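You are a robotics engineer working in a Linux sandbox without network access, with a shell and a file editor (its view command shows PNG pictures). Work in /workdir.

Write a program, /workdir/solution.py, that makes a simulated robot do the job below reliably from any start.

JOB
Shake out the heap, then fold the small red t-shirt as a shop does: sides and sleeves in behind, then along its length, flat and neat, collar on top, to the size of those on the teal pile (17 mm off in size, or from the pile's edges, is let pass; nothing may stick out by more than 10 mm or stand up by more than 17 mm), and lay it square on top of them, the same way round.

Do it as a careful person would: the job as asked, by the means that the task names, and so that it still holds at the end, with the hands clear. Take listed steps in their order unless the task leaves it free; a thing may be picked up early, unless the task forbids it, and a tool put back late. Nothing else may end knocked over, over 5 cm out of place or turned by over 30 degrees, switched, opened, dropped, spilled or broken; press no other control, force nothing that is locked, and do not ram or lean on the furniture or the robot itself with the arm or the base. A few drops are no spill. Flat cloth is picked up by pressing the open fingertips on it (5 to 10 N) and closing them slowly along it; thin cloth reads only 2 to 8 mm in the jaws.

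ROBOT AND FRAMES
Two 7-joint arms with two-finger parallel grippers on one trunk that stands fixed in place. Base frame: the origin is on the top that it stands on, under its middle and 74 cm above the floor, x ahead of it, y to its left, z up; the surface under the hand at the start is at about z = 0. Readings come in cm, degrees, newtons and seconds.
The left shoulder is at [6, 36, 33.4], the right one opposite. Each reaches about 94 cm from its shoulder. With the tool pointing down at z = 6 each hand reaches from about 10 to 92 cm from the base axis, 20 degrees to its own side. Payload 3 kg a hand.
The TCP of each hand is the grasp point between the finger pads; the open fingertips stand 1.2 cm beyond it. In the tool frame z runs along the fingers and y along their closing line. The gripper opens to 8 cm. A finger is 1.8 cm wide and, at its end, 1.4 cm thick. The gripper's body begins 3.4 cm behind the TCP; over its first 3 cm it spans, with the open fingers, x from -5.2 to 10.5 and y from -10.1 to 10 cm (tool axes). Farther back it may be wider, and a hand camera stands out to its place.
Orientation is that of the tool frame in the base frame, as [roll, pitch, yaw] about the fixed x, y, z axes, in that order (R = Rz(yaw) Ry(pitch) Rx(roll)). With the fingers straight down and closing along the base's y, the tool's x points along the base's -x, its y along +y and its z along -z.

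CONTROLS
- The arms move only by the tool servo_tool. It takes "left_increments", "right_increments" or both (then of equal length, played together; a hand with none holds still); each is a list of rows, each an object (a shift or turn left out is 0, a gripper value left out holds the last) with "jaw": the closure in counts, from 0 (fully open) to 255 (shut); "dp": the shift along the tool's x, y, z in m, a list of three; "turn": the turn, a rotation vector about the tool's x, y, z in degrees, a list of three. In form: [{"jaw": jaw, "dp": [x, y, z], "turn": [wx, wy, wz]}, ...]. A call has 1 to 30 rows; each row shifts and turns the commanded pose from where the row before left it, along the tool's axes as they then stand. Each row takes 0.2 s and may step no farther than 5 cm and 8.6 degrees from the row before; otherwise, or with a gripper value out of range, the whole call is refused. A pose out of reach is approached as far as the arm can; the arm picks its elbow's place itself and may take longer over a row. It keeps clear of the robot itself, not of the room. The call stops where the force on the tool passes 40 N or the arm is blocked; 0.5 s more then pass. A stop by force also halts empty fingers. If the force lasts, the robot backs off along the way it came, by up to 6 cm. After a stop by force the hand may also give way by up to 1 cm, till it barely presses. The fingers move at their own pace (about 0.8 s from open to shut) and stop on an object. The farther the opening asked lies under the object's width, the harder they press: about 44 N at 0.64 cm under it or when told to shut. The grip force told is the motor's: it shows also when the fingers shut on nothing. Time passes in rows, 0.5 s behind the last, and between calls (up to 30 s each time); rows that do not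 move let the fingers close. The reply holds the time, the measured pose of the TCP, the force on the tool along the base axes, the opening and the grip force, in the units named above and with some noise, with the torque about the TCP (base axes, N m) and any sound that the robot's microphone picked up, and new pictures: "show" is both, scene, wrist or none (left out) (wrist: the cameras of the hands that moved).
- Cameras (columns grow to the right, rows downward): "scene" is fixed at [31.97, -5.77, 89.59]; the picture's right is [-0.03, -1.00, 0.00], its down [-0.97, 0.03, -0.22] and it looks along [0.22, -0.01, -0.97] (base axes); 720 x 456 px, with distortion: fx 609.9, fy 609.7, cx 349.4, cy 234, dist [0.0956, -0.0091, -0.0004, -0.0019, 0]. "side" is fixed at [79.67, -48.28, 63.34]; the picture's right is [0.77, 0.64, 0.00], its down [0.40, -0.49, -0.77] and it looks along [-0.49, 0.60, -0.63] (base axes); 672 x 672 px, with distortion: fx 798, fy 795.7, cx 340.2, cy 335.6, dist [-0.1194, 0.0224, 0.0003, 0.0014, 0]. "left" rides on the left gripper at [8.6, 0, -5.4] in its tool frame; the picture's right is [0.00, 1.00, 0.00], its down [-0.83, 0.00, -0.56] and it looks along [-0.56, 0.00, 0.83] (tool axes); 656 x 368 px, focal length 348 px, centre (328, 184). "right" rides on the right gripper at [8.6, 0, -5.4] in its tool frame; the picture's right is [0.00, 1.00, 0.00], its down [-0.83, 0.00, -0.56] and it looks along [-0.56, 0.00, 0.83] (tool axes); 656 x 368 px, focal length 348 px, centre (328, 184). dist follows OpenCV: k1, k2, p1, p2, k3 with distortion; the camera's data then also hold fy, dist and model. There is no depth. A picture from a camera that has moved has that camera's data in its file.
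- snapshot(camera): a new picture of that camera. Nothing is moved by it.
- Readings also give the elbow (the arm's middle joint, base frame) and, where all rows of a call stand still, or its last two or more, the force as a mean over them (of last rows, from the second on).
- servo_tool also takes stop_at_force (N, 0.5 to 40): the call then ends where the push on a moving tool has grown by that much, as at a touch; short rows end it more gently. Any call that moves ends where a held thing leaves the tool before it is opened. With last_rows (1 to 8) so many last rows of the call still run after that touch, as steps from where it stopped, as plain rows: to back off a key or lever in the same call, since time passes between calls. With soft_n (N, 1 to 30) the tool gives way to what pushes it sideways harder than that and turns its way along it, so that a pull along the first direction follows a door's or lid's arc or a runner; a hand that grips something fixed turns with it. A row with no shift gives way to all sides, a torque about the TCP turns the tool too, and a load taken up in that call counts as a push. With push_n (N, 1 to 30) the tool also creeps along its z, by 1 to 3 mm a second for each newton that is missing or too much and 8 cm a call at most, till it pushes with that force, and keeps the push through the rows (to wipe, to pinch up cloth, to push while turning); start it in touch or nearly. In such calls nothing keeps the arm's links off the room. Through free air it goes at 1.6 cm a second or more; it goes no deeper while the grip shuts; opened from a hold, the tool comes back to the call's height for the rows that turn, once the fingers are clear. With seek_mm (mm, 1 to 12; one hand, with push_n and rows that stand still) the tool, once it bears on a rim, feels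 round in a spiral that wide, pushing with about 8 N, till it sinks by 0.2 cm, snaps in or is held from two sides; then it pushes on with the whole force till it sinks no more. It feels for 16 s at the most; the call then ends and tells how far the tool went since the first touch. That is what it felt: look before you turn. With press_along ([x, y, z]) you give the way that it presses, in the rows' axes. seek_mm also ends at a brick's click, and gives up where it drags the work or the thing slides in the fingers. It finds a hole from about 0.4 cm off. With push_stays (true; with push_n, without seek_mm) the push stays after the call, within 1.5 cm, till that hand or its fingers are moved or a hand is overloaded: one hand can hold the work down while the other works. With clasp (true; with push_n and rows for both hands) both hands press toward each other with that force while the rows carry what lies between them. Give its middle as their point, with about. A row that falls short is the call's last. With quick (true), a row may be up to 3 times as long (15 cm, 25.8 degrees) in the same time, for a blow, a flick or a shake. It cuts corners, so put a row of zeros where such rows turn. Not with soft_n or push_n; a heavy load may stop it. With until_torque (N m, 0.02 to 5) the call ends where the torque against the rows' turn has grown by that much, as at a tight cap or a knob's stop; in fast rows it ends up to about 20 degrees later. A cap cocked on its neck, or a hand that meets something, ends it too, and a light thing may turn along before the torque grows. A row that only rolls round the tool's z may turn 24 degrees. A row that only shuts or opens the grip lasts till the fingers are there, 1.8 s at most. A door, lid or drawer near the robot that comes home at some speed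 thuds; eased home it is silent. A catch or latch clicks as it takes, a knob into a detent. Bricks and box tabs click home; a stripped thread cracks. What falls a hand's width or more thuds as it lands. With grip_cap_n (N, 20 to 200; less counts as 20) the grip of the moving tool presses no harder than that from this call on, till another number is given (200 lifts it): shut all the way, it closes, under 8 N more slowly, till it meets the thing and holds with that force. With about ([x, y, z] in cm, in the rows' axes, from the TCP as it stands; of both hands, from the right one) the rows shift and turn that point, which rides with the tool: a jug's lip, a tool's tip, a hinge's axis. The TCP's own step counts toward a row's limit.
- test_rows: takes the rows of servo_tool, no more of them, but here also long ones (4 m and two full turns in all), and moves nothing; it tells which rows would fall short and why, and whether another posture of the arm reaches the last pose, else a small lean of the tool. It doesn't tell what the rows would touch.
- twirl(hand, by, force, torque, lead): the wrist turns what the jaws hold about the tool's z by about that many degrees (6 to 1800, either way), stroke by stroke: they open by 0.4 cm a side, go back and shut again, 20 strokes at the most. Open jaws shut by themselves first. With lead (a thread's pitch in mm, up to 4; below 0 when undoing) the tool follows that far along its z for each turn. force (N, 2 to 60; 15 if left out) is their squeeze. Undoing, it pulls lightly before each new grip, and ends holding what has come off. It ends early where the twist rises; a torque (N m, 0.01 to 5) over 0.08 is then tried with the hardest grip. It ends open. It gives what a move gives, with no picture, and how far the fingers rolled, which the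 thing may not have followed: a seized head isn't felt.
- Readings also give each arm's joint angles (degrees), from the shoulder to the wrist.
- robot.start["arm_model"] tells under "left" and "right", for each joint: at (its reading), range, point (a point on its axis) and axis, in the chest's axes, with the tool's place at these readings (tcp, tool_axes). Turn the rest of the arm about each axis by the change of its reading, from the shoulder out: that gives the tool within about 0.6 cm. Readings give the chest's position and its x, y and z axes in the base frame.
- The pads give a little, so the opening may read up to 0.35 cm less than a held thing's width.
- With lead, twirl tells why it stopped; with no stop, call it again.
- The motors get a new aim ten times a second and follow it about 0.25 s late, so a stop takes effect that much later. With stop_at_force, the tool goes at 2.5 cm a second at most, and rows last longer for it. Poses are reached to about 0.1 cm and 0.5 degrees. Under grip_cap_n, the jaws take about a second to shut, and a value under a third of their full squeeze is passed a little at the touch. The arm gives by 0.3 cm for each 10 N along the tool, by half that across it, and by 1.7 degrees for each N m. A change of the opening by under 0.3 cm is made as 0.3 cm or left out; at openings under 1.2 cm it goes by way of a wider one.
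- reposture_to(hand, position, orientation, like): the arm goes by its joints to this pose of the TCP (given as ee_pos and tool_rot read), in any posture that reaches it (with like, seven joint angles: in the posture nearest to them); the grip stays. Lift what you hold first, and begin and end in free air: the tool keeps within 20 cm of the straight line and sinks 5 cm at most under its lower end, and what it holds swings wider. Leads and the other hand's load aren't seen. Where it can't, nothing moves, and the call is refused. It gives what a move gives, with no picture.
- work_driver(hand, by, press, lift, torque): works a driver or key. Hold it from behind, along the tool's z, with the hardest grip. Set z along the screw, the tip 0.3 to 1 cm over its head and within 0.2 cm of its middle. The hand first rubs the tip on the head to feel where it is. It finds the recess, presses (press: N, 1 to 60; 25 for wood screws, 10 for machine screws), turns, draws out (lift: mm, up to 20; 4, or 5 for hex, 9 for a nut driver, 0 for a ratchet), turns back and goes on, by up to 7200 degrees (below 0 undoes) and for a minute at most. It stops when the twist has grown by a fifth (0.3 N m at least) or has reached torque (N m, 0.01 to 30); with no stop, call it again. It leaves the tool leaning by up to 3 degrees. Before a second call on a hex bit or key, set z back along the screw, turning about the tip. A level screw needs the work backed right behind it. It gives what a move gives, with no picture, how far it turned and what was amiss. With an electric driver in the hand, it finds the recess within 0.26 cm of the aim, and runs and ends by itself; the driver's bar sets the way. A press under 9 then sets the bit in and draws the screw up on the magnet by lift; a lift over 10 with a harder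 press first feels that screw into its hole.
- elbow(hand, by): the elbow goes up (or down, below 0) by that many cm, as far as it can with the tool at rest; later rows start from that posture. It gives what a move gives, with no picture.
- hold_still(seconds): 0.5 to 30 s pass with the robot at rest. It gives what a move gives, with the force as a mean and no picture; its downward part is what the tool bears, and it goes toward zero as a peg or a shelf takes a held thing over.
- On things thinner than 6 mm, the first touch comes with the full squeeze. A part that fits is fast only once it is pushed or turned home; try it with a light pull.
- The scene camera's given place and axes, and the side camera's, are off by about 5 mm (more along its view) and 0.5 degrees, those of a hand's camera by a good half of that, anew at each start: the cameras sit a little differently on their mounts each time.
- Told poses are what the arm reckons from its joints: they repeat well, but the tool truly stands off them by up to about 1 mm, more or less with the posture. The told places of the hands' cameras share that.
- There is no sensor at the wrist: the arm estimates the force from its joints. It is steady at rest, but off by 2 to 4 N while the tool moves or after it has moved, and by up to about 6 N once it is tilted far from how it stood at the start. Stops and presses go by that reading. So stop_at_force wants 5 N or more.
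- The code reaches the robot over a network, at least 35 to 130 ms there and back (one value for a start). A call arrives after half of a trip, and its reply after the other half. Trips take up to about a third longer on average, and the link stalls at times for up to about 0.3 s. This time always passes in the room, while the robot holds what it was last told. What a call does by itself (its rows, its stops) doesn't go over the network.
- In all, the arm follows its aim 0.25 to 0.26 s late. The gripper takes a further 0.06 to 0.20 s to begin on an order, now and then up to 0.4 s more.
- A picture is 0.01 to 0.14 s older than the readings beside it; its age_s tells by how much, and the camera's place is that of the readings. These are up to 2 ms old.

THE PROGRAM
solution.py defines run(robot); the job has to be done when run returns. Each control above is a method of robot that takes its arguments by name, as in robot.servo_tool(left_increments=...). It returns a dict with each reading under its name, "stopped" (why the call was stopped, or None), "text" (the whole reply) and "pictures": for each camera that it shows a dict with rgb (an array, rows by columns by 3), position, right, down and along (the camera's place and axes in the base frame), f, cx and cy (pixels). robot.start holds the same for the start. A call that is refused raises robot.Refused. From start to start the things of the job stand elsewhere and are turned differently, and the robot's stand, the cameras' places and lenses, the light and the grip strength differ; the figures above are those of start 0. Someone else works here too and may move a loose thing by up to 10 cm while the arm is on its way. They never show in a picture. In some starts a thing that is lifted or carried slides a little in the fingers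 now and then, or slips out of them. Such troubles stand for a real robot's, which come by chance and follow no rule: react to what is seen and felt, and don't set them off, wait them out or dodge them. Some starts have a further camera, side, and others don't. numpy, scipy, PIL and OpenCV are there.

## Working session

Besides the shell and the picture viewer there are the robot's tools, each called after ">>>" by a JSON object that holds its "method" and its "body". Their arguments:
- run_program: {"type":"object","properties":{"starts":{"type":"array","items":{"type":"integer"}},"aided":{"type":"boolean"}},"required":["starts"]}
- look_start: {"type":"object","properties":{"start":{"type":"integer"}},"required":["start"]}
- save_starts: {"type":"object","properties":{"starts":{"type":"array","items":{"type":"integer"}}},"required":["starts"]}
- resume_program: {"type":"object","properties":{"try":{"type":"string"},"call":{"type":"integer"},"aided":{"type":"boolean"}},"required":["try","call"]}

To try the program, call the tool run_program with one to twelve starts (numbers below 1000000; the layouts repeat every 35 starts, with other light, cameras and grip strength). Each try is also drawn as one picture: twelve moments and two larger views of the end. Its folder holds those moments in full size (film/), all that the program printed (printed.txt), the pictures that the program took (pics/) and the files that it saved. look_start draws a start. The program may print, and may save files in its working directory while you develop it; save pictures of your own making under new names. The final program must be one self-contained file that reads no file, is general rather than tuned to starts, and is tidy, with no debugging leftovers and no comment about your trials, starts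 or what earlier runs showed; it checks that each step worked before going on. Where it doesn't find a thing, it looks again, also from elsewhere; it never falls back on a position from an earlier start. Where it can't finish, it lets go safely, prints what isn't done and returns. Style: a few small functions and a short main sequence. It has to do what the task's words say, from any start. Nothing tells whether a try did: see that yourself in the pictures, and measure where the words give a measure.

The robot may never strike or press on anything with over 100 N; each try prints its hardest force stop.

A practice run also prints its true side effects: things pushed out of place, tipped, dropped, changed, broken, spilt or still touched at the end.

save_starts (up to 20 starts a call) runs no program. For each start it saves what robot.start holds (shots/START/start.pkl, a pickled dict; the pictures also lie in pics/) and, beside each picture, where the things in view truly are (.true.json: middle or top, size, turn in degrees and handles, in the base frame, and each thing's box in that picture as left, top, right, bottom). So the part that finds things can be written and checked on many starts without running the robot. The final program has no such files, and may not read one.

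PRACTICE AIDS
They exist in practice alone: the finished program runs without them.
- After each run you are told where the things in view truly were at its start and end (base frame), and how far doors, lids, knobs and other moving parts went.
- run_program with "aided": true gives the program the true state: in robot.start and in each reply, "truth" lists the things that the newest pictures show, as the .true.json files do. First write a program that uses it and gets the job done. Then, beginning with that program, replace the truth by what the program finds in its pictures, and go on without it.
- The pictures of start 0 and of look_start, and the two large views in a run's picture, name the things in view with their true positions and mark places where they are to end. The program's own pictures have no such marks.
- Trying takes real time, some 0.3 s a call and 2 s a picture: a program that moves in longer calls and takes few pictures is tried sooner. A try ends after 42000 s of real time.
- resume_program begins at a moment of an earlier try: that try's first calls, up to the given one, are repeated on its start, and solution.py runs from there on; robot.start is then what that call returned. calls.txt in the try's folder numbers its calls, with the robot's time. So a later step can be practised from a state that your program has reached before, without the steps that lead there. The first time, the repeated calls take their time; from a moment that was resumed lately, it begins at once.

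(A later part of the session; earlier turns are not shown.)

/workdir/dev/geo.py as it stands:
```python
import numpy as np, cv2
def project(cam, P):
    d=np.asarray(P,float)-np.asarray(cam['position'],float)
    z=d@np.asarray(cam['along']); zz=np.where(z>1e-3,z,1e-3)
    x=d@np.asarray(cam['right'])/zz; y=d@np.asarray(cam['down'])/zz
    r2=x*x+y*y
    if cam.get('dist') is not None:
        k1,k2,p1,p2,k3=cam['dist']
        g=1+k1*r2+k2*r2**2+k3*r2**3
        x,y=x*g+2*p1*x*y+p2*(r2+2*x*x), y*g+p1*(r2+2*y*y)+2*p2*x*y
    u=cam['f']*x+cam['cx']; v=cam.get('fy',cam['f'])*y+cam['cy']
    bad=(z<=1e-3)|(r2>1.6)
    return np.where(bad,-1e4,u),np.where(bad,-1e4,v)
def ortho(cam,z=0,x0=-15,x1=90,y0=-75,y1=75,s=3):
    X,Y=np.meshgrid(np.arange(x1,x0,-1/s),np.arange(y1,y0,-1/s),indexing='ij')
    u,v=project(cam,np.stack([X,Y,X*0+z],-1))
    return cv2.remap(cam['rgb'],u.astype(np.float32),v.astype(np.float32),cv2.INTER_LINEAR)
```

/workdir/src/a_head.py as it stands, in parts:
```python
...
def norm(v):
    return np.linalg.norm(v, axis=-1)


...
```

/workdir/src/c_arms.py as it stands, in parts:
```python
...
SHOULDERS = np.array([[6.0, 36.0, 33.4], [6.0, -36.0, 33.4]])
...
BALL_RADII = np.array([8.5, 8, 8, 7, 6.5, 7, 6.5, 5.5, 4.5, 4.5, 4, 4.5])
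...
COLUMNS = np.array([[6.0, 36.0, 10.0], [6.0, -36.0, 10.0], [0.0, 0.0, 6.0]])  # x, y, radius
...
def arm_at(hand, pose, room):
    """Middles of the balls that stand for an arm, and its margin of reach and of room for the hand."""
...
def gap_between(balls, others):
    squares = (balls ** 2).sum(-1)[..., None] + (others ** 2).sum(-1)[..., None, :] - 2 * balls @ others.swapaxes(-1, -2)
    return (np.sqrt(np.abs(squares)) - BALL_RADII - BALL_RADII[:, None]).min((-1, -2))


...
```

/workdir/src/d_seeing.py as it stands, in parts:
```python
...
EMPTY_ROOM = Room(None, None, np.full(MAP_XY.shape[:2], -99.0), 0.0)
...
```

```bash
cd /workdir; for s in 0 1 12 15 16 2 20 28 29 3 34 5; do echo "== $s"; tail -n 4 runs/010_start$s/log.txt | cut -c1-330; done; ls runs/010_start16; tail -n 5 runs/010_start16/calls.txt | cut -c1-400
```

```text
== 0
#12 real 2 clk 15.6 l [54.1, 26.4, 14.1, -56.2, -0.1, 0.0] F[1.0, 0.6, 0.4] g7.99 r [34.0, -52.0, 44.0, 45.1, -0.1, 0.1] F[0.3, 0.7, -0.2] g7.98 None [] 3
#13 real 2 clk 19.2 l [44.1, 22.4, 39.5, 21.8, -0.5, -0.3] F[0.2, -0.8, -0.3] g7.99 r [34.0, -51.9, 44.0, 45.1, -0.1, 0.1] F[0.2, 1.4, 0.3] g7.98 None [] 15
#15 real 3 clk 25.1 l [64.4, 30.6, 39.4, -157.9, 0.8, 0.3] F[0.4, 0.1, 1.0] g7.99 r [34.0, -52.0, 44.0, 45.1, 0.4, -0.4] F[-0.1, 0.6, -0.4] g7.98 None [] 26
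PILE 4.620001827704055 Box(frame=Frame(origin=array([54.9 , 26.75]), angle=np.float64(159.5)), width=np.float64(18.1742978783379), length=np.float64(21.663542365160087))
== 1
#35 real 22 clk 89.2 l [19.7, -6.0, 6.6, -70.3, 0.2, 0.4] F[-0.2, -0.2, -3.7] g3.5 r [33.5, -44.3, 4.9, 109.9, -0.1, -0.0] F[-1.2, -0.3, 0.1] g3.54 None [] 9
HALF 20.30014560584182
#36 real 1 clk 90.0 l [19.8, -6.0, 10.9, -70.3, 0.1, 0.3] F[-0.2, 0.1, -3.6] g3.5 r [33.5, -44.3, 5.0, 109.9, 0.0, 0.0] F[-1.0, -0.2, 0.0] g3.54 None [] 23
TROUBLE a move was cut short: out of reach
== 12
#31 real 57 clk 72.0 l [28.1, -1.6, 47.0, -49.9, 0.4, -0.0] F[2.8, -2.6, -1.0] g0.39 r [56.1, -34.9, 47.0, 130.0, -0.1, 0.2] F[-3.1, 0.9, 0.5] g0.17 stopped in row 25 (left hand): the force on the tool changed ['stop_at_force'] 27
#32 real 28 clk 74.2 l [28.3, -2.0, 47.1, -50.1, 0.1, -0.1] F[0.0, -1.6, -1.8] g0.39 r [55.8, -34.7, 47.0, 130.0, -0.1, 0.2] F[-2.4, 0.1, 0.5] g0.17 None ['quick'] 8
#33 real 36 clk 77.7 l [8.9, -18.4, 33.0, -50.1, -13.2, -13.5] F[0.9, -1.4, -2.0] g0.39 r [35.7, -51.6, 32.7, 130.0, 0.0, 0.1] F[-2.7, 0.4, -0.4] g0.17 None [] 25
TROUBLE a move was cut short: out of reach
== 15
#12 real 2 clk 15.8 l [47.6, 37.4, 13.9, -43.0, 0.1, 0.1] F[1.8, 0.6, -1.2] g8.0 r [33.9, -52.0, 44.0, 45.0, 0.1, -0.1] F[-0.9, -0.1, 0.2] g8.0 None [] 3
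#13 real 2 clk 19.8 l [39.9, 29.7, 39.2, 45.0, -0.6, -0.8] F[-0.8, -0.7, -0.5] g8.0 r [34.1, -52.1, 44.1, 45.0, -0.1, 0.4] F[-1.6, -0.4, -0.4] g8.0 None [] 17
#15 real 4 clk 25.9 l [55.5, 45.0, 39.2, -135.1, 0.5, 0.6] F[-0.2, 1.1, 0.0] g8.0 r [34.0, -51.9, 44.0, 45.0, -0.2, -0.1] F[0.0, -2.6, -0.5] g8.0 None [] 27
PILE 4.250001827704055 Box(frame=Frame(origin=array([47.74, 37.4 ]), angle=np.float64(180.0)), width=np.float64(18.400000000000002), length=np.float64(22.000000000000004))
== 16
#4 real 1 clk 5.0 l [41.9, 20.0, 47.0, 0.0, -22.7, -0.2] F[-0.8, -0.2, 0.9] g8.0 r [42.0, -20.0, 47.0, -0.1, -22.9, 0.1] F[0.9, 2.4, 0.3] g8.0 None [] 4
#7 real 1 clk 6.4 l [42.1, 20.0, 47.0, 0.1, -45.3, 0.3] F[0.3, -2.6, 1.8] g8.0 r [42.0, -20.0, 46.9, -0.1, -45.3, 0.2] F[0.5, 3.5, 1.8] g8.0 None [] 4
#10 real 4 clk 13.0 l [34.5, 49.9, 43.9, -42.1, -3.4, -0.4] F[1.6, -0.1, 0.2] g0.0 r [32.3, 13.4, 21.7, 101.9, -2.8, 0.3] F[1.2, 1.8, 0.7] g0.0 stopped in row 23 (left hand): the arm was blocked (forearm  [] 24
TROUBLE a move was cut short: stopped in row 23 (left hand): the arm was blocked (forearm on something outside); the commanded pose is now the measured one
== 2
#34 real 30 clk 90.7 l [12.3, -16.0, 14.6, -39.7, 0.1, -0.1] F[0.4, 1.8, -0.8] g3.54 r [41.7, -40.6, 14.6, 139.9, 0.0, 0.0] F[0.9, -0.1, 1.7] g3.48 None [] 9
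HALF 19.218348328653253
#35 real 2 clk 93.1 l [12.3, -16.0, 17.9, -39.7, 0.1, -0.1] F[0.0, 1.5, -1.3] g3.54 r [41.6, -40.6, 19.2, 139.8, -0.1, -0.1] F[0.9, -1.7, 0.0] g3.48 None [] 25
TROUBLE a move was cut short: out of reach
== 20
#34 real 28 clk 86.7 l [9.1, -15.1, 1.2, -29.9, -4.9, 8.7] F[0.7, 0.0, 1.8] g3.53 r [45.1, -36.3, 2.7, 149.8, 0.2, -0.1] F[0.2, 0.4, -0.2] g3.53 None [] 9
HALF 20.882838907534914
#35 real 5 clk 87.5 l [9.2, -15.0, 4.1, -29.8, -5.0, 8.7] F[-0.7, -0.4, 2.6] g3.53 r [45.0, -36.4, 7.1, 149.7, 0.2, -0.1] F[0.9, 1.5, -0.5] g3.53 None [] 29
TROUBLE a move was cut short: out of reach
== 28
#12 real 1 clk 16.0 l [49.6, 34.7, 14.0, -46.5, 0.2, 0.1] F[1.3, 2.7, -0.9] g7.99 r [34.0, -51.9, 44.0, 45.2, -0.2, 0.1] F[0.2, -0.2, -0.2] g7.99 None [] 3
#13 real 2 clk 19.9 l [57.2, 42.7, 39.7, -133.0, 0.6, 0.7] F[-0.6, 2.0, -0.2] g7.99 r [34.0, -52.1, 44.0, 44.8, 0.1, -0.0] F[1.3, -0.2, 0.5] g7.99 None [] 16
#15 real 4 clk 25.9 l [42.2, 26.7, 39.6, 46.8, -0.7, -0.6] F[0.8, 2.7, 0.5] g7.99 r [33.9, -52.0, 44.0, 44.8, 0.1, -0.0] F[-0.8, -0.7, 0.1] g7.99 None [] 26
PILE 4.680014621576763 Box(frame=Frame(origin=array([49.94, 34.48]), angle=np.float64(184.0)), width=np.float64(18.234757611683246), length=np.float64(21.78353304813702))
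== 29
#12 real 2 clk 17.7 l [45.7, 42.3, 13.9, -36.2, 0.1, 0.0] F[0.6, 0.8, -1.0] g8.0 r [34.0, -52.0, 44.0, 45.2, 0.0, -0.1] F[-0.5, -0.3, 0.3] g8.0 None [] 3
#13 real 2 clk 21.5 l [50.6, 52.1, 39.2, -116.2, 0.3, 0.5] F[2.5, 0.0, 0.6] g8.0 r [34.0, -51.9, 44.0, 44.7, -0.0, -0.1] F[-0.9, -1.8, 0.4] g8.0 None [] 16
#15 real 3 clk 27.4 l [40.8, 32.6, 39.0, 63.6, -0.2, -0.4] F[2.2, 2.7, -0.3] g8.0 r [34.0, -52.1, 44.0, 45.1, 0.1, 0.1] F[0.0, -1.8, -0.3] g8.0 None [] 26
PILE 4.23 Box(frame=Frame(origin=array([46.14, 42.87]), angle=np.float64(200.0)), width=np.float64(18.198134397435915), length=np.float64(21.676848090941366))
== 3
#12 real 2 clk 15.8 l [37.5, 48.5, 14.0, -22.9, -0.0, -0.1] F[0.9, -1.4, 0.0] g8.0 r [33.9, -52.0, 44.1, 45.1, -0.1, -0.2] F[-1.0, -0.7, -1.4] g7.96 None [] 3
#13 real 3 clk 19.7 l [40.6, 59.0, 39.2, -107.1, 0.3, 0.7] F[-0.6, -1.2, 0.1] g8.0 r [34.1, -52.0, 44.0, 44.8, 0.1, 0.1] F[-2.3, 0.2, -1.9] g7.96 None [] 16
#15 real 3 clk 25.5 l [34.2, 38.0, 39.2, 73.1, -0.1, -0.6] F[1.0, -0.3, -0.3] g8.0 r [34.1, -52.0, 44.0, 44.8, 0.1, 0.1] F[-1.4, 0.4, -1.0] g7.96 None [] 26
PILE 4.300003655405326 Box(frame=Frame(origin=array([37.39, 48.89]), angle=np.float64(188.0)), width=np.float64(18.763288303562785), length=np.float64(22.225522869898537))
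== 34
#12 real 2 clk 18.1 l [42.9, 48.1, 13.9, -26.8, -0.0, -0.1] F[0.4, 1.2, 0.1] g7.96 r [34.1, -52.0, 44.0, 45.1, 0.2, -0.2] F[0.4, -0.6, 0.8] g7.99 None [] 3
#13 real 2 clk 21.1 l [33.3, 43.1, 39.1, 27.6, -0.8, -0.2] F[-0.1, 1.2, -0.1] g7.96 r [34.0, -52.0, 44.0, 45.1, -0.1, 0.3] F[1.0, -2.8, 1.3] g7.99 None [] 12
#15 real 4 clk 27.2 l [52.8, 53.0, 39.2, -152.9, 1.0, -0.0] F[0.6, 1.9, 2.0] g7.96 r [34.0, -52.0, 44.1, 45.1, -0.1, 0.3] F[-1.0, -3.1, -0.6] g7.99 None [] 27
PILE 4.250009138503572 Box(frame=Frame(origin=array([43.34, 48.49]), angle=np.float64(165.5)), width=np.float64(18.343925032001902), length=np.float64(21.874149168088003))
== 5
#12 real 2 clk 18.2 l [60.1, 15.7, 13.9, -65.4, 0.0, -0.1] F[0.1, 0.1, -0.4] g7.99 r [34.0, -52.0, 44.0, 44.9, 0.0, -0.0] F[1.1, 2.4, 0.4] g7.97 None [] 3
#13 real 3 clk 22.0 l [69.3, 21.6, 39.3, -147.2, 0.8, 0.5] F[-1.1, 0.0, -0.6] g7.99 r [34.0, -52.0, 44.0, 44.9, 0.0, -0.0] F[1.1, 2.2, 0.4] g7.97 None [] 16
#15 real 4 clk 28.1 l [51.0, 9.8, 39.3, 33.1, -0.5, -0.5] F[-1.0, 1.6, 2.5] g7.99 r [33.9, -51.9, 43.9, 44.9, 0.0, -0.0] F[1.2, 1.7, 0.0] g7.97 None [] 27
PILE 4.360001827704054 Box(frame=Frame(origin=array([60.97, 15.9 ]), angle=np.float64(169.0)), width=np.float64(18.119764675793064), length=np.float64(21.619958273446795))
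calls.txt
film
film.png
log.txt
pics
printed.txt
solution.py
6 5.0 s snapshot
7 6.4 s servo_tool
8 6.5 s snapshot
9 6.5 s snapshot
10 13.0 s servo_tool
```

```bash
cd /workdir; cat > dev/t12.py <<'EOF'
import pickle,re,collections,glob
for f in sorted(glob.glob('src/[a-d]_*.py')): exec(open(f).read())
np.set_printoptions(precision=1,suppress=True,linewidth=200)
good=[];bad=[]
for s in (1,12,29):
    for h,p,t in pickle.load(open(f'runs/011_start{s}/reach.pkl','rb')):
        if 'every row' in t: good+= [(h,x) for x in p[3:]]; continue
        m=re.search(r'\(row (\d+): ([^;]*); short by ([\d.]+) cm and ([\d.]+) deg',t)
        r=int(m.group(1))-1
        good+=[(h,x) for x in p[3:r]]
        step=p[1]-p[0]; k=min(1,float(m.group(3))/norm(step[h,:3]))
        bad.append((h,p[r]-k*step,m.group(2)))
def geo(items):
    B=np.array([arm_at(h,st[h],EMPTY_ROOM)[0] for h,st,*_ in items]); O=np.array([arm_at(1-h,st[1-h],EMPTY_ROOM)[0] for h,st,*_ in items])
    H=np.array([i[0] for i in items]); return B,O,H
G=geo(good)
def show(name,items):
    B,O,H=geo(items)
    gap=gap_between(B,O); col=norm(B[:,:,None,:2]-COLUMNS[:,:2])-COLUMNS[:,2]-BALL_RADII[:,None]
    own=col[np.arange(len(H)),5:,H].min(1); oth=col[np.arange(len(H)),5:,1-H].min(1); mast=col[:,5:,2].min(1); ma=col[:,2:5,2].min(1)
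    span=norm(B[:,5]-SHOULDERS[H])
    return np.stack([gap,own,oth,mast,ma,span,B[:,-1,2]-6],1)
g=show('good',good)
print('good percentiles gap own oth mast mastarm span'); print(np.percentile(g,(0,0.2,0.5,1,2,5),axis=0))
for reason in sorted(set(b[2] for b in bad)):
    items=[b for b in bad if b[2]==reason]; print(reason)
    if 'stretch' in reason: print(show('',items)[:,5]); continue
    v=show('',items)
    if 'other arm' in reason: print(np.sort(v[:,0])); continue
    print(v)
print(g[g[:,4]<-2])
EOF
python dev/t12.py
```

```text
good percentiles gap own oth mast mastarm span
[[ -3.9  -6.7  -7.   -8.6 -10.3  16.5  -0.4]
 [ -1.7  -5.8  -3.2  -6.2  -6.4  17.1  -0.4]
 [  0.4  -5.2  -0.9  -5.6  -4.9  17.3   0.1]
 [  1.2  -4.5   0.4  -5.   -3.5  17.9   0.1]
 [  2.5  -3.4   1.6  -3.7  -1.5  18.5   0.4]
 [  4.9  -1.4   6.   -1.5   0.9  20.2   3.9]]
joint 2, 4 at its end (1 is at the shoulder)
[[40.4 -0.3 38.1 13.9 19.8 16.9 13.5]
 [39.2 -0.2 38.2 17.3 19.8 16.9 13.7]
 [44.2 -1.1 46.  20.7 22.2 16.9 17.8]
 [41.6 -6.7 40.  13.6 25.  19.2 29.8]
 [38.9 -0.2 38.1 16.  19.1 16.9 13.4]
 [40.  -0.3 39.9 15.9 19.7 17.  14.5]
 [54.7 -5.6 57.6 28.5 21.7 20.  29.6]
 [35.9 -1.5 37.1 12.4 20.5 16.8 22. ]]
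joint 2, 7 at its end (1 is at the shoulder)
[[32.7  1.2 25.9 -2.   8.3 21.   1. ]]
joint 4 at its end (1 is at the shoulder)
[[32.8 -0.3 29.3  3.8 16.8 17.  16.3]
 [41.  -0.1 38.8 15.2 19.9 16.9 12.3]
 [40.5 -0.1 39.3 17.6 19.3 16.9 10.5]
 [39.1 -0.2 41.2 17.7 19.9 16.9 14. ]
 [40.1 -0.  38.3 13.5 19.  17.  11.2]
 [42.4  0.  45.7 20.4 21.4 17.2 14.9]
 [34.2 -0.4 39.1 17.  19.9 16.9 19.6]
 [39.8 -0.1 36.9 16.8 19.4 16.9 12.1]
 [39.9 -0.4 40.  19.  20.1 16.7 10.5]
 [40.7 -0.1 41.2 16.9 19.6 16.9 11.4]]
joint 4, 7 at its end (1 is at the shoulder)
[[49.4 -0.8 64.7 35.7 14.9 17.  15.6]]
the arm is stretched
[71.8 71.8 71.9 71.8 71.8 71.8 71.9 71.9 72.  71.9 71.9 72.  72.  71.9 71.9 71.9 71.8 71.9 71.9 71.8 71.8]
the arm would meet the other arm
[-3.5 -2.3 -2.  -1.8 -1.7 -1.6 -1.5 -1.  -0.9 -0.6  0.   0.1  0.2  0.2  0.4  0.4  0.4  0.5  0.5  0.6  0.6  0.7  0.7  0.7  0.8  0.8  0.9  1.2  1.2  1.3  1.3  1.4  1.4  1.4  1.6  1.6  1.6  1.7  1.8
  1.9  2.1  2.2  2.2  2.5  2.7  2.7  2.8  3.1  3.1  3.2  3.3  3.4  3.6  3.7  3.7  3.8  3.9  4.1  4.3  4.3  4.4  4.5  4.6  4.6  4.7  4.7  4.9  5.   5.   5.1  5.2  5.2  5.2  5.2  5.5  5.6  5.7  6.
  6.   6.   6.6]
the arm would meet the robot's body
[[ 3.8 44.  -0.8 17.4  0.6 61.4  4.9]
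 [ 8.3 32.6  0.3  8.4  1.3 50.1  4.1]
 [ 8.6 28.9  0.3  3.8 -0.2 46.6  3.4]
 [ 9.6 30.2  0.3  5.6  0.2 48.2  1.5]
 [ 9.1 28.9  0.2  3.3 -0.9 46.9  1.7]
 [ 7.9 28.7 -0.2  0.9 -3.  46.8  1.3]
 [32.2  3.2 28.5  1.1  8.7 22.9  0.8]
 [ 7.5 37.4 -0.5 12.4  1.7 55.2  2.2]
 [46.3 -4.6 44.7 17.8 23.9 23.1 29.2]
 [34.1  0.4 27.3  3.1  9.3 19.8  1.7]
 [54.5 -3.6 55.7 27.4 27.  16.8  1.4]
 [ 5.8 39.6 -0.8 13.2  0.6 57.4  1.4]
 [ 6.4 32.1 -1.3  4.5 -2.5 50.   1.8]
 [40.2 -2.2 41.1 17.  22.  18.  24.1]
 [16.8 17.7 12.1 -5.3 -3.1 36.3  1. ]
 [ 8.7 26.7  0.1 -2.5 -5.3 44.8  1.5]
 [32.4  0.5 28.7 -2.3  9.6 19.2  3.5]
 [ 9.9 23.6  0.3 -3.  -3.9 41.3  6. ]
 [13.  21.9  8.3 -7.6 -6.8 39.6  2.6]
 [16.8 17.3 11.6 -4.2 -2.  35.5  2.3]
 [23.9  6.3 18.4 -6.   7.3 24.1 14. ]
 [ 9.5 27.4  0.2  1.3 -1.6 45.6  1.4]
 [ 7.9 46.6 -0.6 20.8  1.1 64.4  1.5]
 [20.1 15.1 15.8 -3.1  2.2 35.   3.2]
 [32.1  1.9 25.3  3.1  9.7 20.5  3.4]
 [ 8.  27.4  0.3  1.4 -1.4 44.9  4.8]
 [31.5  2.8 27.3 -2.3  6.8 22.1  0.3]
 [18.2 15.3 11.5 -4.7  0.5 33.   4.8]
 [12.2 19.2  7.4 -4.8 -1.1 36.5 16.2]
 [26.5  6.9 19.6 -4.2  4.3 25.7  2.2]
 [11.7 28.2 -0.3  3.4 -0.6 47.5  0.8]
 [ 8.3 28.7  0.4  3.4 -0.4 46.4  3.7]
 [40.6 -2.9 41.4 17.  22.5 17.9 23.5]
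 [ 6.1 50.7 -0.7 24.4  0.9 68.1  2.4]
 [55.   0.6 57.7 30.9 21.6 17.6 12.5]
 [ 6.5 28.5 -0.9 -0.8 -4.6 46.3  2.9]
 [ 4.7 43.  -0.2 17.   1.2 60.4  6. ]
 [ 8.2 28.3  1.3 -1.  -4.7 46.9  0.8]
 [28.3  5.4 21.6 -3.9  5.6 24.3  1.9]
 [ 8.6 30.2 -0.3  4.  -1.4 48.3  1.4]
 [21.3 14.6 17.3 -2.2  2.5 32.3  3.1]
 [52.   0.2 54.9 28.  23.5 17.4 15.9]
 [ 5.7 32.1 -0.4  4.4 -2.6 50.   2. ]
 [ 7.8 50.6 -0.4 23.7  0.1 68.8  2. ]
 [ 6.6 46.4 -0.8 20.4  1.  64.   3. ]
 [ 0.9 42.  -1.7 15.4  0.7 59.1 15.4]]
[[ -2.1  27.6  -4.7  -4.   -7.6  53.8  44.6]
 [ 12.3  23.1   4.7  -4.5  -5.2  41.6   0.5]
 [  2.4  26.8   0.1  -1.8  -4.   55.1  45. ]
 [  9.5  25.5   5.5  -0.1  -2.   43.2   4.2]
 [  6.4  30.5  -0.6   0.8  -5.1  48.7   0.5]
 [  6.6  22.9  -1.1  -2.3  -2.8  40.6  13.2]
 [  3.   27.    1.3  -0.5  -3.1  47.7  30. ]
 [ 10.5  21.3   6.7  -3.2  -2.   38.3  14.1]
 [ 10.6  22.6   7.9  -2.5  -2.5  39.7   7.7]
 [  6.7  28.1   1.9  -2.3  -6.5  45.5   3.9]
 [  8.   28.6   1.4  -0.1  -4.   47.    0.5]
 [  9.1  22.5   3.8  -3.5  -2.9  39.7  15. ]
 [ 16.8  17.9   8.   -5.7  -3.5  36.6   0.5]
 [  5.3  26.3   3.4  -3.2  -5.7  43.7  16.6]
 [  9.8  26.4   1.1  -1.6  -4.1  44.8   0.5]
 [  3.7  27.7   0.6   0.6  -2.5  54.8  43.1]
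 [ -3.9  33.   -7.    2.7  -5.3  60.2  45. ]
 [  8.   30.    1.4   2.9  -2.3  48.3   0.5]
 [ 11.   23.3   5.   -2.3  -3.   40.9   4.2]
 [ 12.9  22.3   4.2  -6.8  -6.8  40.8   0.5]
 [ 11.1  25.8   5.2  -0.1  -2.   44.2   0.5]
 [ 10.6  25.5   4.4  -2.6  -4.7  43.7   0.4]
 [ 13.7  20.2   9.7  -6.8  -4.8  37.8   3.9]
 [ -0.9  29.6  -3.3   1.2  -3.7  57.2  44.9]
 [  3.   26.1   1.   -3.8  -5.   54.6  45. ]
 [ 11.9  23.3   7.7  -2.   -2.4  40.7   3.9]
 [  9.4  28.1   2.2  -1.7  -5.3  46.    0.1]
 [ 10.7  26.2   2.6   0.1  -2.   44.6   0.5]
 [ -1.8  37.7  -6.6  10.6  -4.1  61.5  28.2]
 [  6.8  34.5  -3.7   5.1  -4.6  52.8  -0.4]
 [  7.9  23.    5.   -8.6  -4.   47.7  41.8]
 [  1.1  28.5  -1.5  -4.   -9.7  52.8  43.2]
 [  4.2  27.2   1.   -4.1  -6.9  51.2  41.8]
 [ -3.2  33.1  -6.3   0.6 -10.3  56.7  43.2]
 [ 17.   17.7   8.5  -5.4  -3.2  36.4   0.5]
 [  6.   30.5   0.9   2.6  -2.4  47.8   3.9]
 [ 12.9  16.1  10.7  -5.5  -3.5  38.6  13.2]
 [ 13.   23.    3.6  -2.   -2.7  41.5   0.5]
 [  7.7  26.7   1.   -1.2  -3.9  44.3   4.2]
 [ 11.   24.1   6.6  -1.2  -2.4  42.    4.1]
 [  8.5  22.9   3.4  -3.1  -2.6  40.2  16.9]
 [  6.3  31.5  -1.9   2.9  -3.9  49.7   0.5]
 [  4.6  26.9   3.1  -1.5  -4.5  44.1  15. ]
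 [  3.6  25.9   0.8  -5.5  -6.1  52.1  44.1]
 [  9.5  24.5   6.3  -3.4  -3.7  44.2  28.2]
 [  7.3  23.9   5.   -5.1  -5.3  41.1  15. ]
 [  8.5  22.6   1.6  -5.1  -4.9  39.8  14.1]
 [  9.2  24.1   5.8  -1.8  -2.9  41.2   7.7]
 [ 16.9  20.8   3.7  -2.3  -2.1  40.2   0.1]
 [  4.2  28.9   0.5   2.8  -4.3  52.4  28.2]
 [  3.7  28.6   1.1  -1.9  -6.4  56.6  45. ]]
```

```bash
cd /workdir; cat > dev/t13.py <<'EOF'
exec(open('dev/t12.py').read().split("g=show")[0])
items=[b for b in bad if 'other arm' in b[2] or 'body' in b[2]]
def D(B,O): return norm(B[:,:,None]-O[:,None])
B,O,H=geo(items); d=D(B,O)-BALL_RADII-BALL_RADII[:,None]
v=show('',items)
rows=[]
for i,b in enumerate(items):
    if 'other arm' in b[2]:
        a,c=np.unravel_index(d[i].argmin(),d[i].shape); rows.append((c,a,round(d[i].min(),1),round(v[i,2],1),b[1][b[0]].round(0)))
for r in sorted(rows,key=lambda r:r[:3]): print(*r)
EOF
python dev/t13.py
```

```text
0 5 1.4 -0.4 [ 30.  39.  17. 143.  18.   0.]
0 6 -1.8 -3.6 [  16.  -20.   16. -107.    0.   19.]
0 6 -1.7 -3.8 [ 29.  31.  15. 122.  31.   0.]
0 6 0.1 -1.7 [  25.  -24.   16. -140.   29.    0.]
0 6 0.2 -2.9 [ 13.  23.  15. 164.   0.   0.]
0 6 0.4 -4.4 [ 17.  25.  16. 198.   0.   0.]
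0 6 0.5 -3.0 [ 21.  34.  17. 127.   0.   0.]
0 6 1.2 -0.5 [ 21. -15.  17. -22.  23.  17.]
0 6 1.4 -4.2 [ 14. -22.  16. -21.   0.   0.]
0 6 1.8 -1.5 [ 12. -20.  16. -64.   0.   0.]
0 6 2.1 0.5 [11. 20. 16. 98.  0.  0.]
0 6 3.6 2.0 [ 16.  17.  17. 126.  28.   0.]
0 6 3.9 2.0 [ 10.  12.  16.  22.  13. -13.]
0 6 4.5 -2.7 [  9. -16.   2. -63.   0.  19.]
0 6 5.6 0.1 [   7.  -15.   16. -186.    0.    0.]
0 6 6.0 1.0 [ 11.  13.   5. 192.  12. -12.]
0 6 6.6 1.6 [  10.  -13.    4. -125.   12.   12.]
0 8 1.6 -0.2 [  10.  -18.   30. -155.    0.    0.]
0 8 2.7 1.0 [15. 17. 30. 29.  0.  0.]
0 8 3.3 -2.9 [  20.  -36.   16. -229.  -13.  -13.]
0 8 5.2 3.3 [  10.  -17.   30. -230.  -24.  -17.]
0 9 3.4 1.7 [ 14. -16.  30. -44.   0.   0.]
0 9 3.7 2.0 [ 17.  18.  30. 197.  31.  23.]
1 6 1.2 -3.1 [  12.  -13.   30. -174.  -13.   40.]
1 6 5.2 2.6 [   9.  -17.   30. -118.    0.    0.]
3 6 -0.9 -2.5 [ 21. -26.  30. -22.   9.   0.]
4 6 0.6 1.5 [ 25. -27.  30. -55.  -0. -17.]
4 6 0.7 0.6 [ 23. -25.  30. -29.   4.  -7.]
4 6 0.7 4.0 [23. 21. 30. 87.  0.  0.]
4 6 0.7 8.7 [  31.  -20.   30. -191.   14.    0.]
4 6 0.8 3.4 [ 24.  20.  30. 214.   0.   0.]
4 6 1.3 2.3 [ 22. -20.  30. -33.   0.   0.]
4 6 1.6 5.0 [ 25. -19.  30. -45.   0.   0.]
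4 6 1.6 7.8 [  12.  -11.   44. -139.  -34.   25.]
4 6 1.7 7.6 [ 28. -21.  30. -94.   3.  -6.]
4 6 2.2 6.4 [ 26. -18.  30. -64.   0.   0.]
4 6 2.2 6.6 [ 27. -18.  30. -46.   0.   0.]
4 6 2.8 11.0 [ 21.  10.  43.  77. -31. -23.]
4 6 4.4 12.4 [ 24.   8.  30. 106.  -8. -25.]
4 8 4.6 11.5 [  24.  -15.   42. -128.    0.    0.]
4 9 2.5 6.2 [ 16.  17.  45. 146. -20.   0.]
4 9 3.1 9.9 [ 25.  14.  43. 183.   0.   0.]
5 6 3.7 16.4 [ 30.  -9.  41. -56. -28.  20.]
5 6 4.1 11.6 [31. 19. 20. 95.  0.  0.]
5 6 4.7 15.8 [ 33.  17.  21. 181.   0.   0.]
5 6 5.0 10.2 [ 21.  10.  30. 191. -22. -16.]
5 6 5.1 11.7 [ 29. -14.  20. -75.  -9.   9.]
5 7 6.0 16.8 [35. 15. 41. 74. -4.  7.]
5 7 6.0 17.4 [36. 13. 42. 70.  0.  0.]
5 8 5.0 16.1 [  29.  -13.   42. -163.    4.   -7.]
5 9 4.9 15.9 [ 28.  12.  43. 141.   0.   0.]
5 9 5.2 26.0 [ 40.   9.  41. 173.   0.   0.]
5 9 5.2 24.9 [ 41.  11.  41. 165.  19.  14.]
5 9 5.5 22.2 [37. -9. 43. -1.  0.  0.]
5 9 5.7 24.9 [ 41.  -9.  44. -26.   0.   0.]
6 6 0.5 23.5 [  36.   -9.   30. -104.  -33.   24.]
6 6 3.2 19.9 [ 32.  -7.  30. -70. -33.  24.]
6 8 0.9 28.3 [  43.  -18.   43. -137.   -9.  -27.]
6 11 -1.0 27.9 [ 46.  22.  45. 113. -25.  18.]
8 5 4.3 -3.2 [  16.  -25.   16. -211.  -33.   24.]
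8 6 -3.5 20.9 [  44.  -19.   15. -151.    5.    8.]
8 6 -2.3 17.4 [  45.  -29.   17. -120.   22.  -16.]
8 6 -1.6 32.1 [56. 21. 16. 70.  0.  0.]
8 6 0.6 11.9 [ 36. -25.   8. -51.   0.   0.]
8 6 0.8 18.4 [  40.  -21.    6. -111.   -4.    7.]
8 6 3.8 14.7 [ 35. -17.  19. -28.   0.   0.]
8 8 4.7 16.8 [  33.  -17.   21. -134.    0.    0.]
8 9 0.0 27.4 [ 59.  15.  30. 168.  40.   0.]
9 6 -1.5 19.2 [ 40.  29.  19. 131.  -7.  22.]
9 6 0.2 16.9 [41. 24.  7. 49.  0.  0.]
9 6 4.3 17.5 [37. 16. 20. 88.  0.  0.]
9 6 4.6 19.7 [ 38.   9.  21.  43.   6. -19.]
9 9 -2.0 12.3 [ 33.  25.  30. 122.   7.  21.]
11 6 -0.6 26.6 [  48.  -23.   16. -206.   -5.   -8.]
11 6 0.4 25.7 [ 49. -21.   8. -41.   0.   0.]
11 6 0.4 21.5 [47. 28.  4. 95.  4.  8.]
11 6 1.3 24.8 [  48.  -29.    3. -142.   -5.   -8.]
11 6 1.4 20.8 [ 43.  29.   3. 135.  -5.   8.]
11 6 1.9 21.3 [  44.  -25.    3. -206.    0.    0.]
11 6 2.7 19.9 [ 45. -29.   2. -35.   5.  -8.]
11 8 3.1 25.4 [58. 15. 30. 55. 44.  0.]
```

```bash
cd /workdir; cat dev/t8.py; cat dev/looks.py; cat dev/fake.py; python - <<'EOF'
import cv2,numpy as np
ims=[cv2.resize(cv2.imread(f'/workdir/shots/{s}/pics/000_scene.png') if __import__('os').path.exists(f'/workdir/shots/{s}/pics/000_scene.png') else np.zeros((456,720,3),np.uint8),(540,342)) for s in (16,19,30,13,4,0)]
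cv2.imwrite('/workdir/viz/a.jpg',np.vstack([np.hstack(ims[:3]),np.hstack(ims[3:])]))
EOF
ls shots/16 shots/16/pics
```

```text
import pickle, cv2, numpy as np, sys, time,os
sys.path.insert(0,'dev')
np.set_printoptions(precision=1,suppress=True,linewidth=200)
exec(''.join(open(f'src/{n}.py').read() for n in ('a_head','b_maps','c_arms','d_seeing')))
def room_of(s):
    d=pickle.load(open(f'data/s{s}.pkl','rb')); T=np.load(f'data/table{s}.npy')
    V=[balanced(v,T) for v in d['views'][:6]]
    if d['truth']:
        top=max([x for x in d['truth'] if 'teal' in x['name']],key=lambda x:x['centre'][2]); P=Frame(np.array(top['centre'][:2]),top['yaw']+90)
    else: P=box_round(patch_in(V,is_teal,3.7,T),-100).frame
    pm=(np.abs(P.local(MAP_XY))<(10.2,12.2)).all(-1); pd=depth_in(pm)
    free=np.minimum(depth_in(T),-pd-2.5)
    for x,y,r in COLUMNS: free=np.minimum(free,norm(MAP_XY-(x,y))-r-2)
    return Room(T,free,pd,4.7),P
def pairs(a,b,za,zb,axis):
    return np.stack([facing_hands(l,r,zl,zr,wrap(t)) for (l,r,zl,zr,t) in ((a,b,za,zb,axis-90),(b,a,zb,za,axis+90))])
if __name__=='__main__':
  for s in map(int,sys.argv[1:]):
    room,P=room_of(s)
    Q=Frame(P.origin,P.angle+180); a,b=(Q.at(np.array([(sd*7.5,-9),(sd*7.5,2),(sd*7.5,12)])) for sd in (1,-1)); z=np.array([5,15,26])
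    p,m=eased(pairs(a,b,z,z,Q.angle+90),room); print(s,P,m,margins(p,room)[m.argmax()],norm(p[m.argmax()][...,4:]).T.ravel())
import pickle, cv2, numpy as np, sys, glob
sys.path.insert(0,'dev')
from geo import *
def tile(f,S=4.5,x0=5,x1=78,y0=-52,y1=22):
    d=pickle.load(open(f,'rb'))
    im=ortho(d['pics'][0],0.5,x0,x1,y0,y1,S)[:,:,::-1].copy()
    t=d['truth']
    for i,c in enumerate(t['own_corners']+[t['neck']]):
        cv2.circle(im,(int((y1-c[1])*S),int((x1-c[0])*S)),3,[(255,0,0),(255,255,0),(0,255,0),(0,255,255),(255,255,255)][i],-1)
    cv2.putText(im,f.split('/')[1][:3]+'/'+f.split('start')[1].replace('look','').replace('.pkl','')+' '+d['tag']+f" {t['lies_open']}",(3,14),0,0.45,(0,0,0),1)
    return im
def sheet(ims,n,out):
    ims=ims+[ims[0]*0]*(-len(ims)%n)
    cv2.imwrite(out,np.vstack([np.hstack(ims[i:i+n]) for i in range(0,len(ims),n)]))
if __name__=='__main__':
    fs=[f for s in sys.argv[2:] for f in sorted(glob.glob(f'runs/{sys.argv[1]}_start{s}/look*.pkl'))]
    sheet([tile(f) for f in fs],6,'viz/a.jpg')
"""Kinematic stand-in that replays saved pictures: catches coding errors before a run."""
import sys,pickle,os,numpy as np
from scipy.spatial.transform import Rotation
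class Fake:
    class Refused(Exception): pass
    def __init__(s,k):
        s.start=pickle.load(open(f'/workdir/shots/{k}/start.pkl','rb')); s.d=pickle.load(open(f'/workdir/data/s{k}.pkl','rb')); s.start['truth']=s.d['start']
        s.now={k:v for k,v in s.start.items() if k!='pictures'}
    def servo_tool(s,**kw):
        r=dict(s.now); r['stopped']=None
        for h in ('left','right'):
            p=np.array(r[h+'_ee_pos'],float); R=Rotation.from_euler('xyz',r[h+'_tool_rot'],degrees=True); rows=kw.get(h+'_increments',[]); assert len(rows)<=30
            for row in rows:
                k=3 if kw.get('quick') else 1
                assert np.linalg.norm(row['dp'])<=0.05*k and np.linalg.norm(row['turn'])<=8.6*k,(row,np.linalg.norm(row['turn']))
                p=p+R.apply(row['dp'])*100; R=R*Rotation.from_rotvec(row['turn'],degrees=True)
                if 'jaw' in row: r[h+'_finger_gap']=max(8*(1-row['jaw']/255),0.3)
                if 'stop_at_force' in kw and p[2]<5.9 and p[1]>5 and len(kw)==2 and r[h+'_finger_gap']<1: r['stopped']='touch'; break
            r[h+'_ee_pos']=p.tolist(); r[h+'_tool_rot']=R.as_euler('xyz',degrees=True).tolist()
        r['clock']=round(r['clock']+0.5+0.2*len(kw.get('left_increments') or kw.get('right_increments')),1); s.now=r; return r
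    def snapshot(s,camera):
        p=np.array(s.now[camera+'_ee_pos']); R=Rotation.from_euler('xyz',s.now[camera+'_tool_rot'],degrees=True)
        c=p+R.apply([8.6,0,-5.4]); a=R.apply([-0.56,0,0.83])
        return dict(pictures={camera:min(s.d['views'],key=lambda v:np.linalg.norm(v['position']-c)+30*np.linalg.norm(v['along']-a))},truth=s.d['start'])
os.chdir('/tmp'); G={}; exec(compile(open('/workdir/solution.py').read(),'/workdir/solution.py','exec'),G)
for k in sys.argv[1:]: G['run'](Fake(int(k))); print()
shots/16:
pics
start.pkl

shots/16/pics:
000_left.json
000_left.png
000_left.true.json
000_right.json
000_right.png
000_right.true.json
000_scene.json
000_scene.png
000_scene.true.json
000_side.json
000_side.png
000_side.true.json
```

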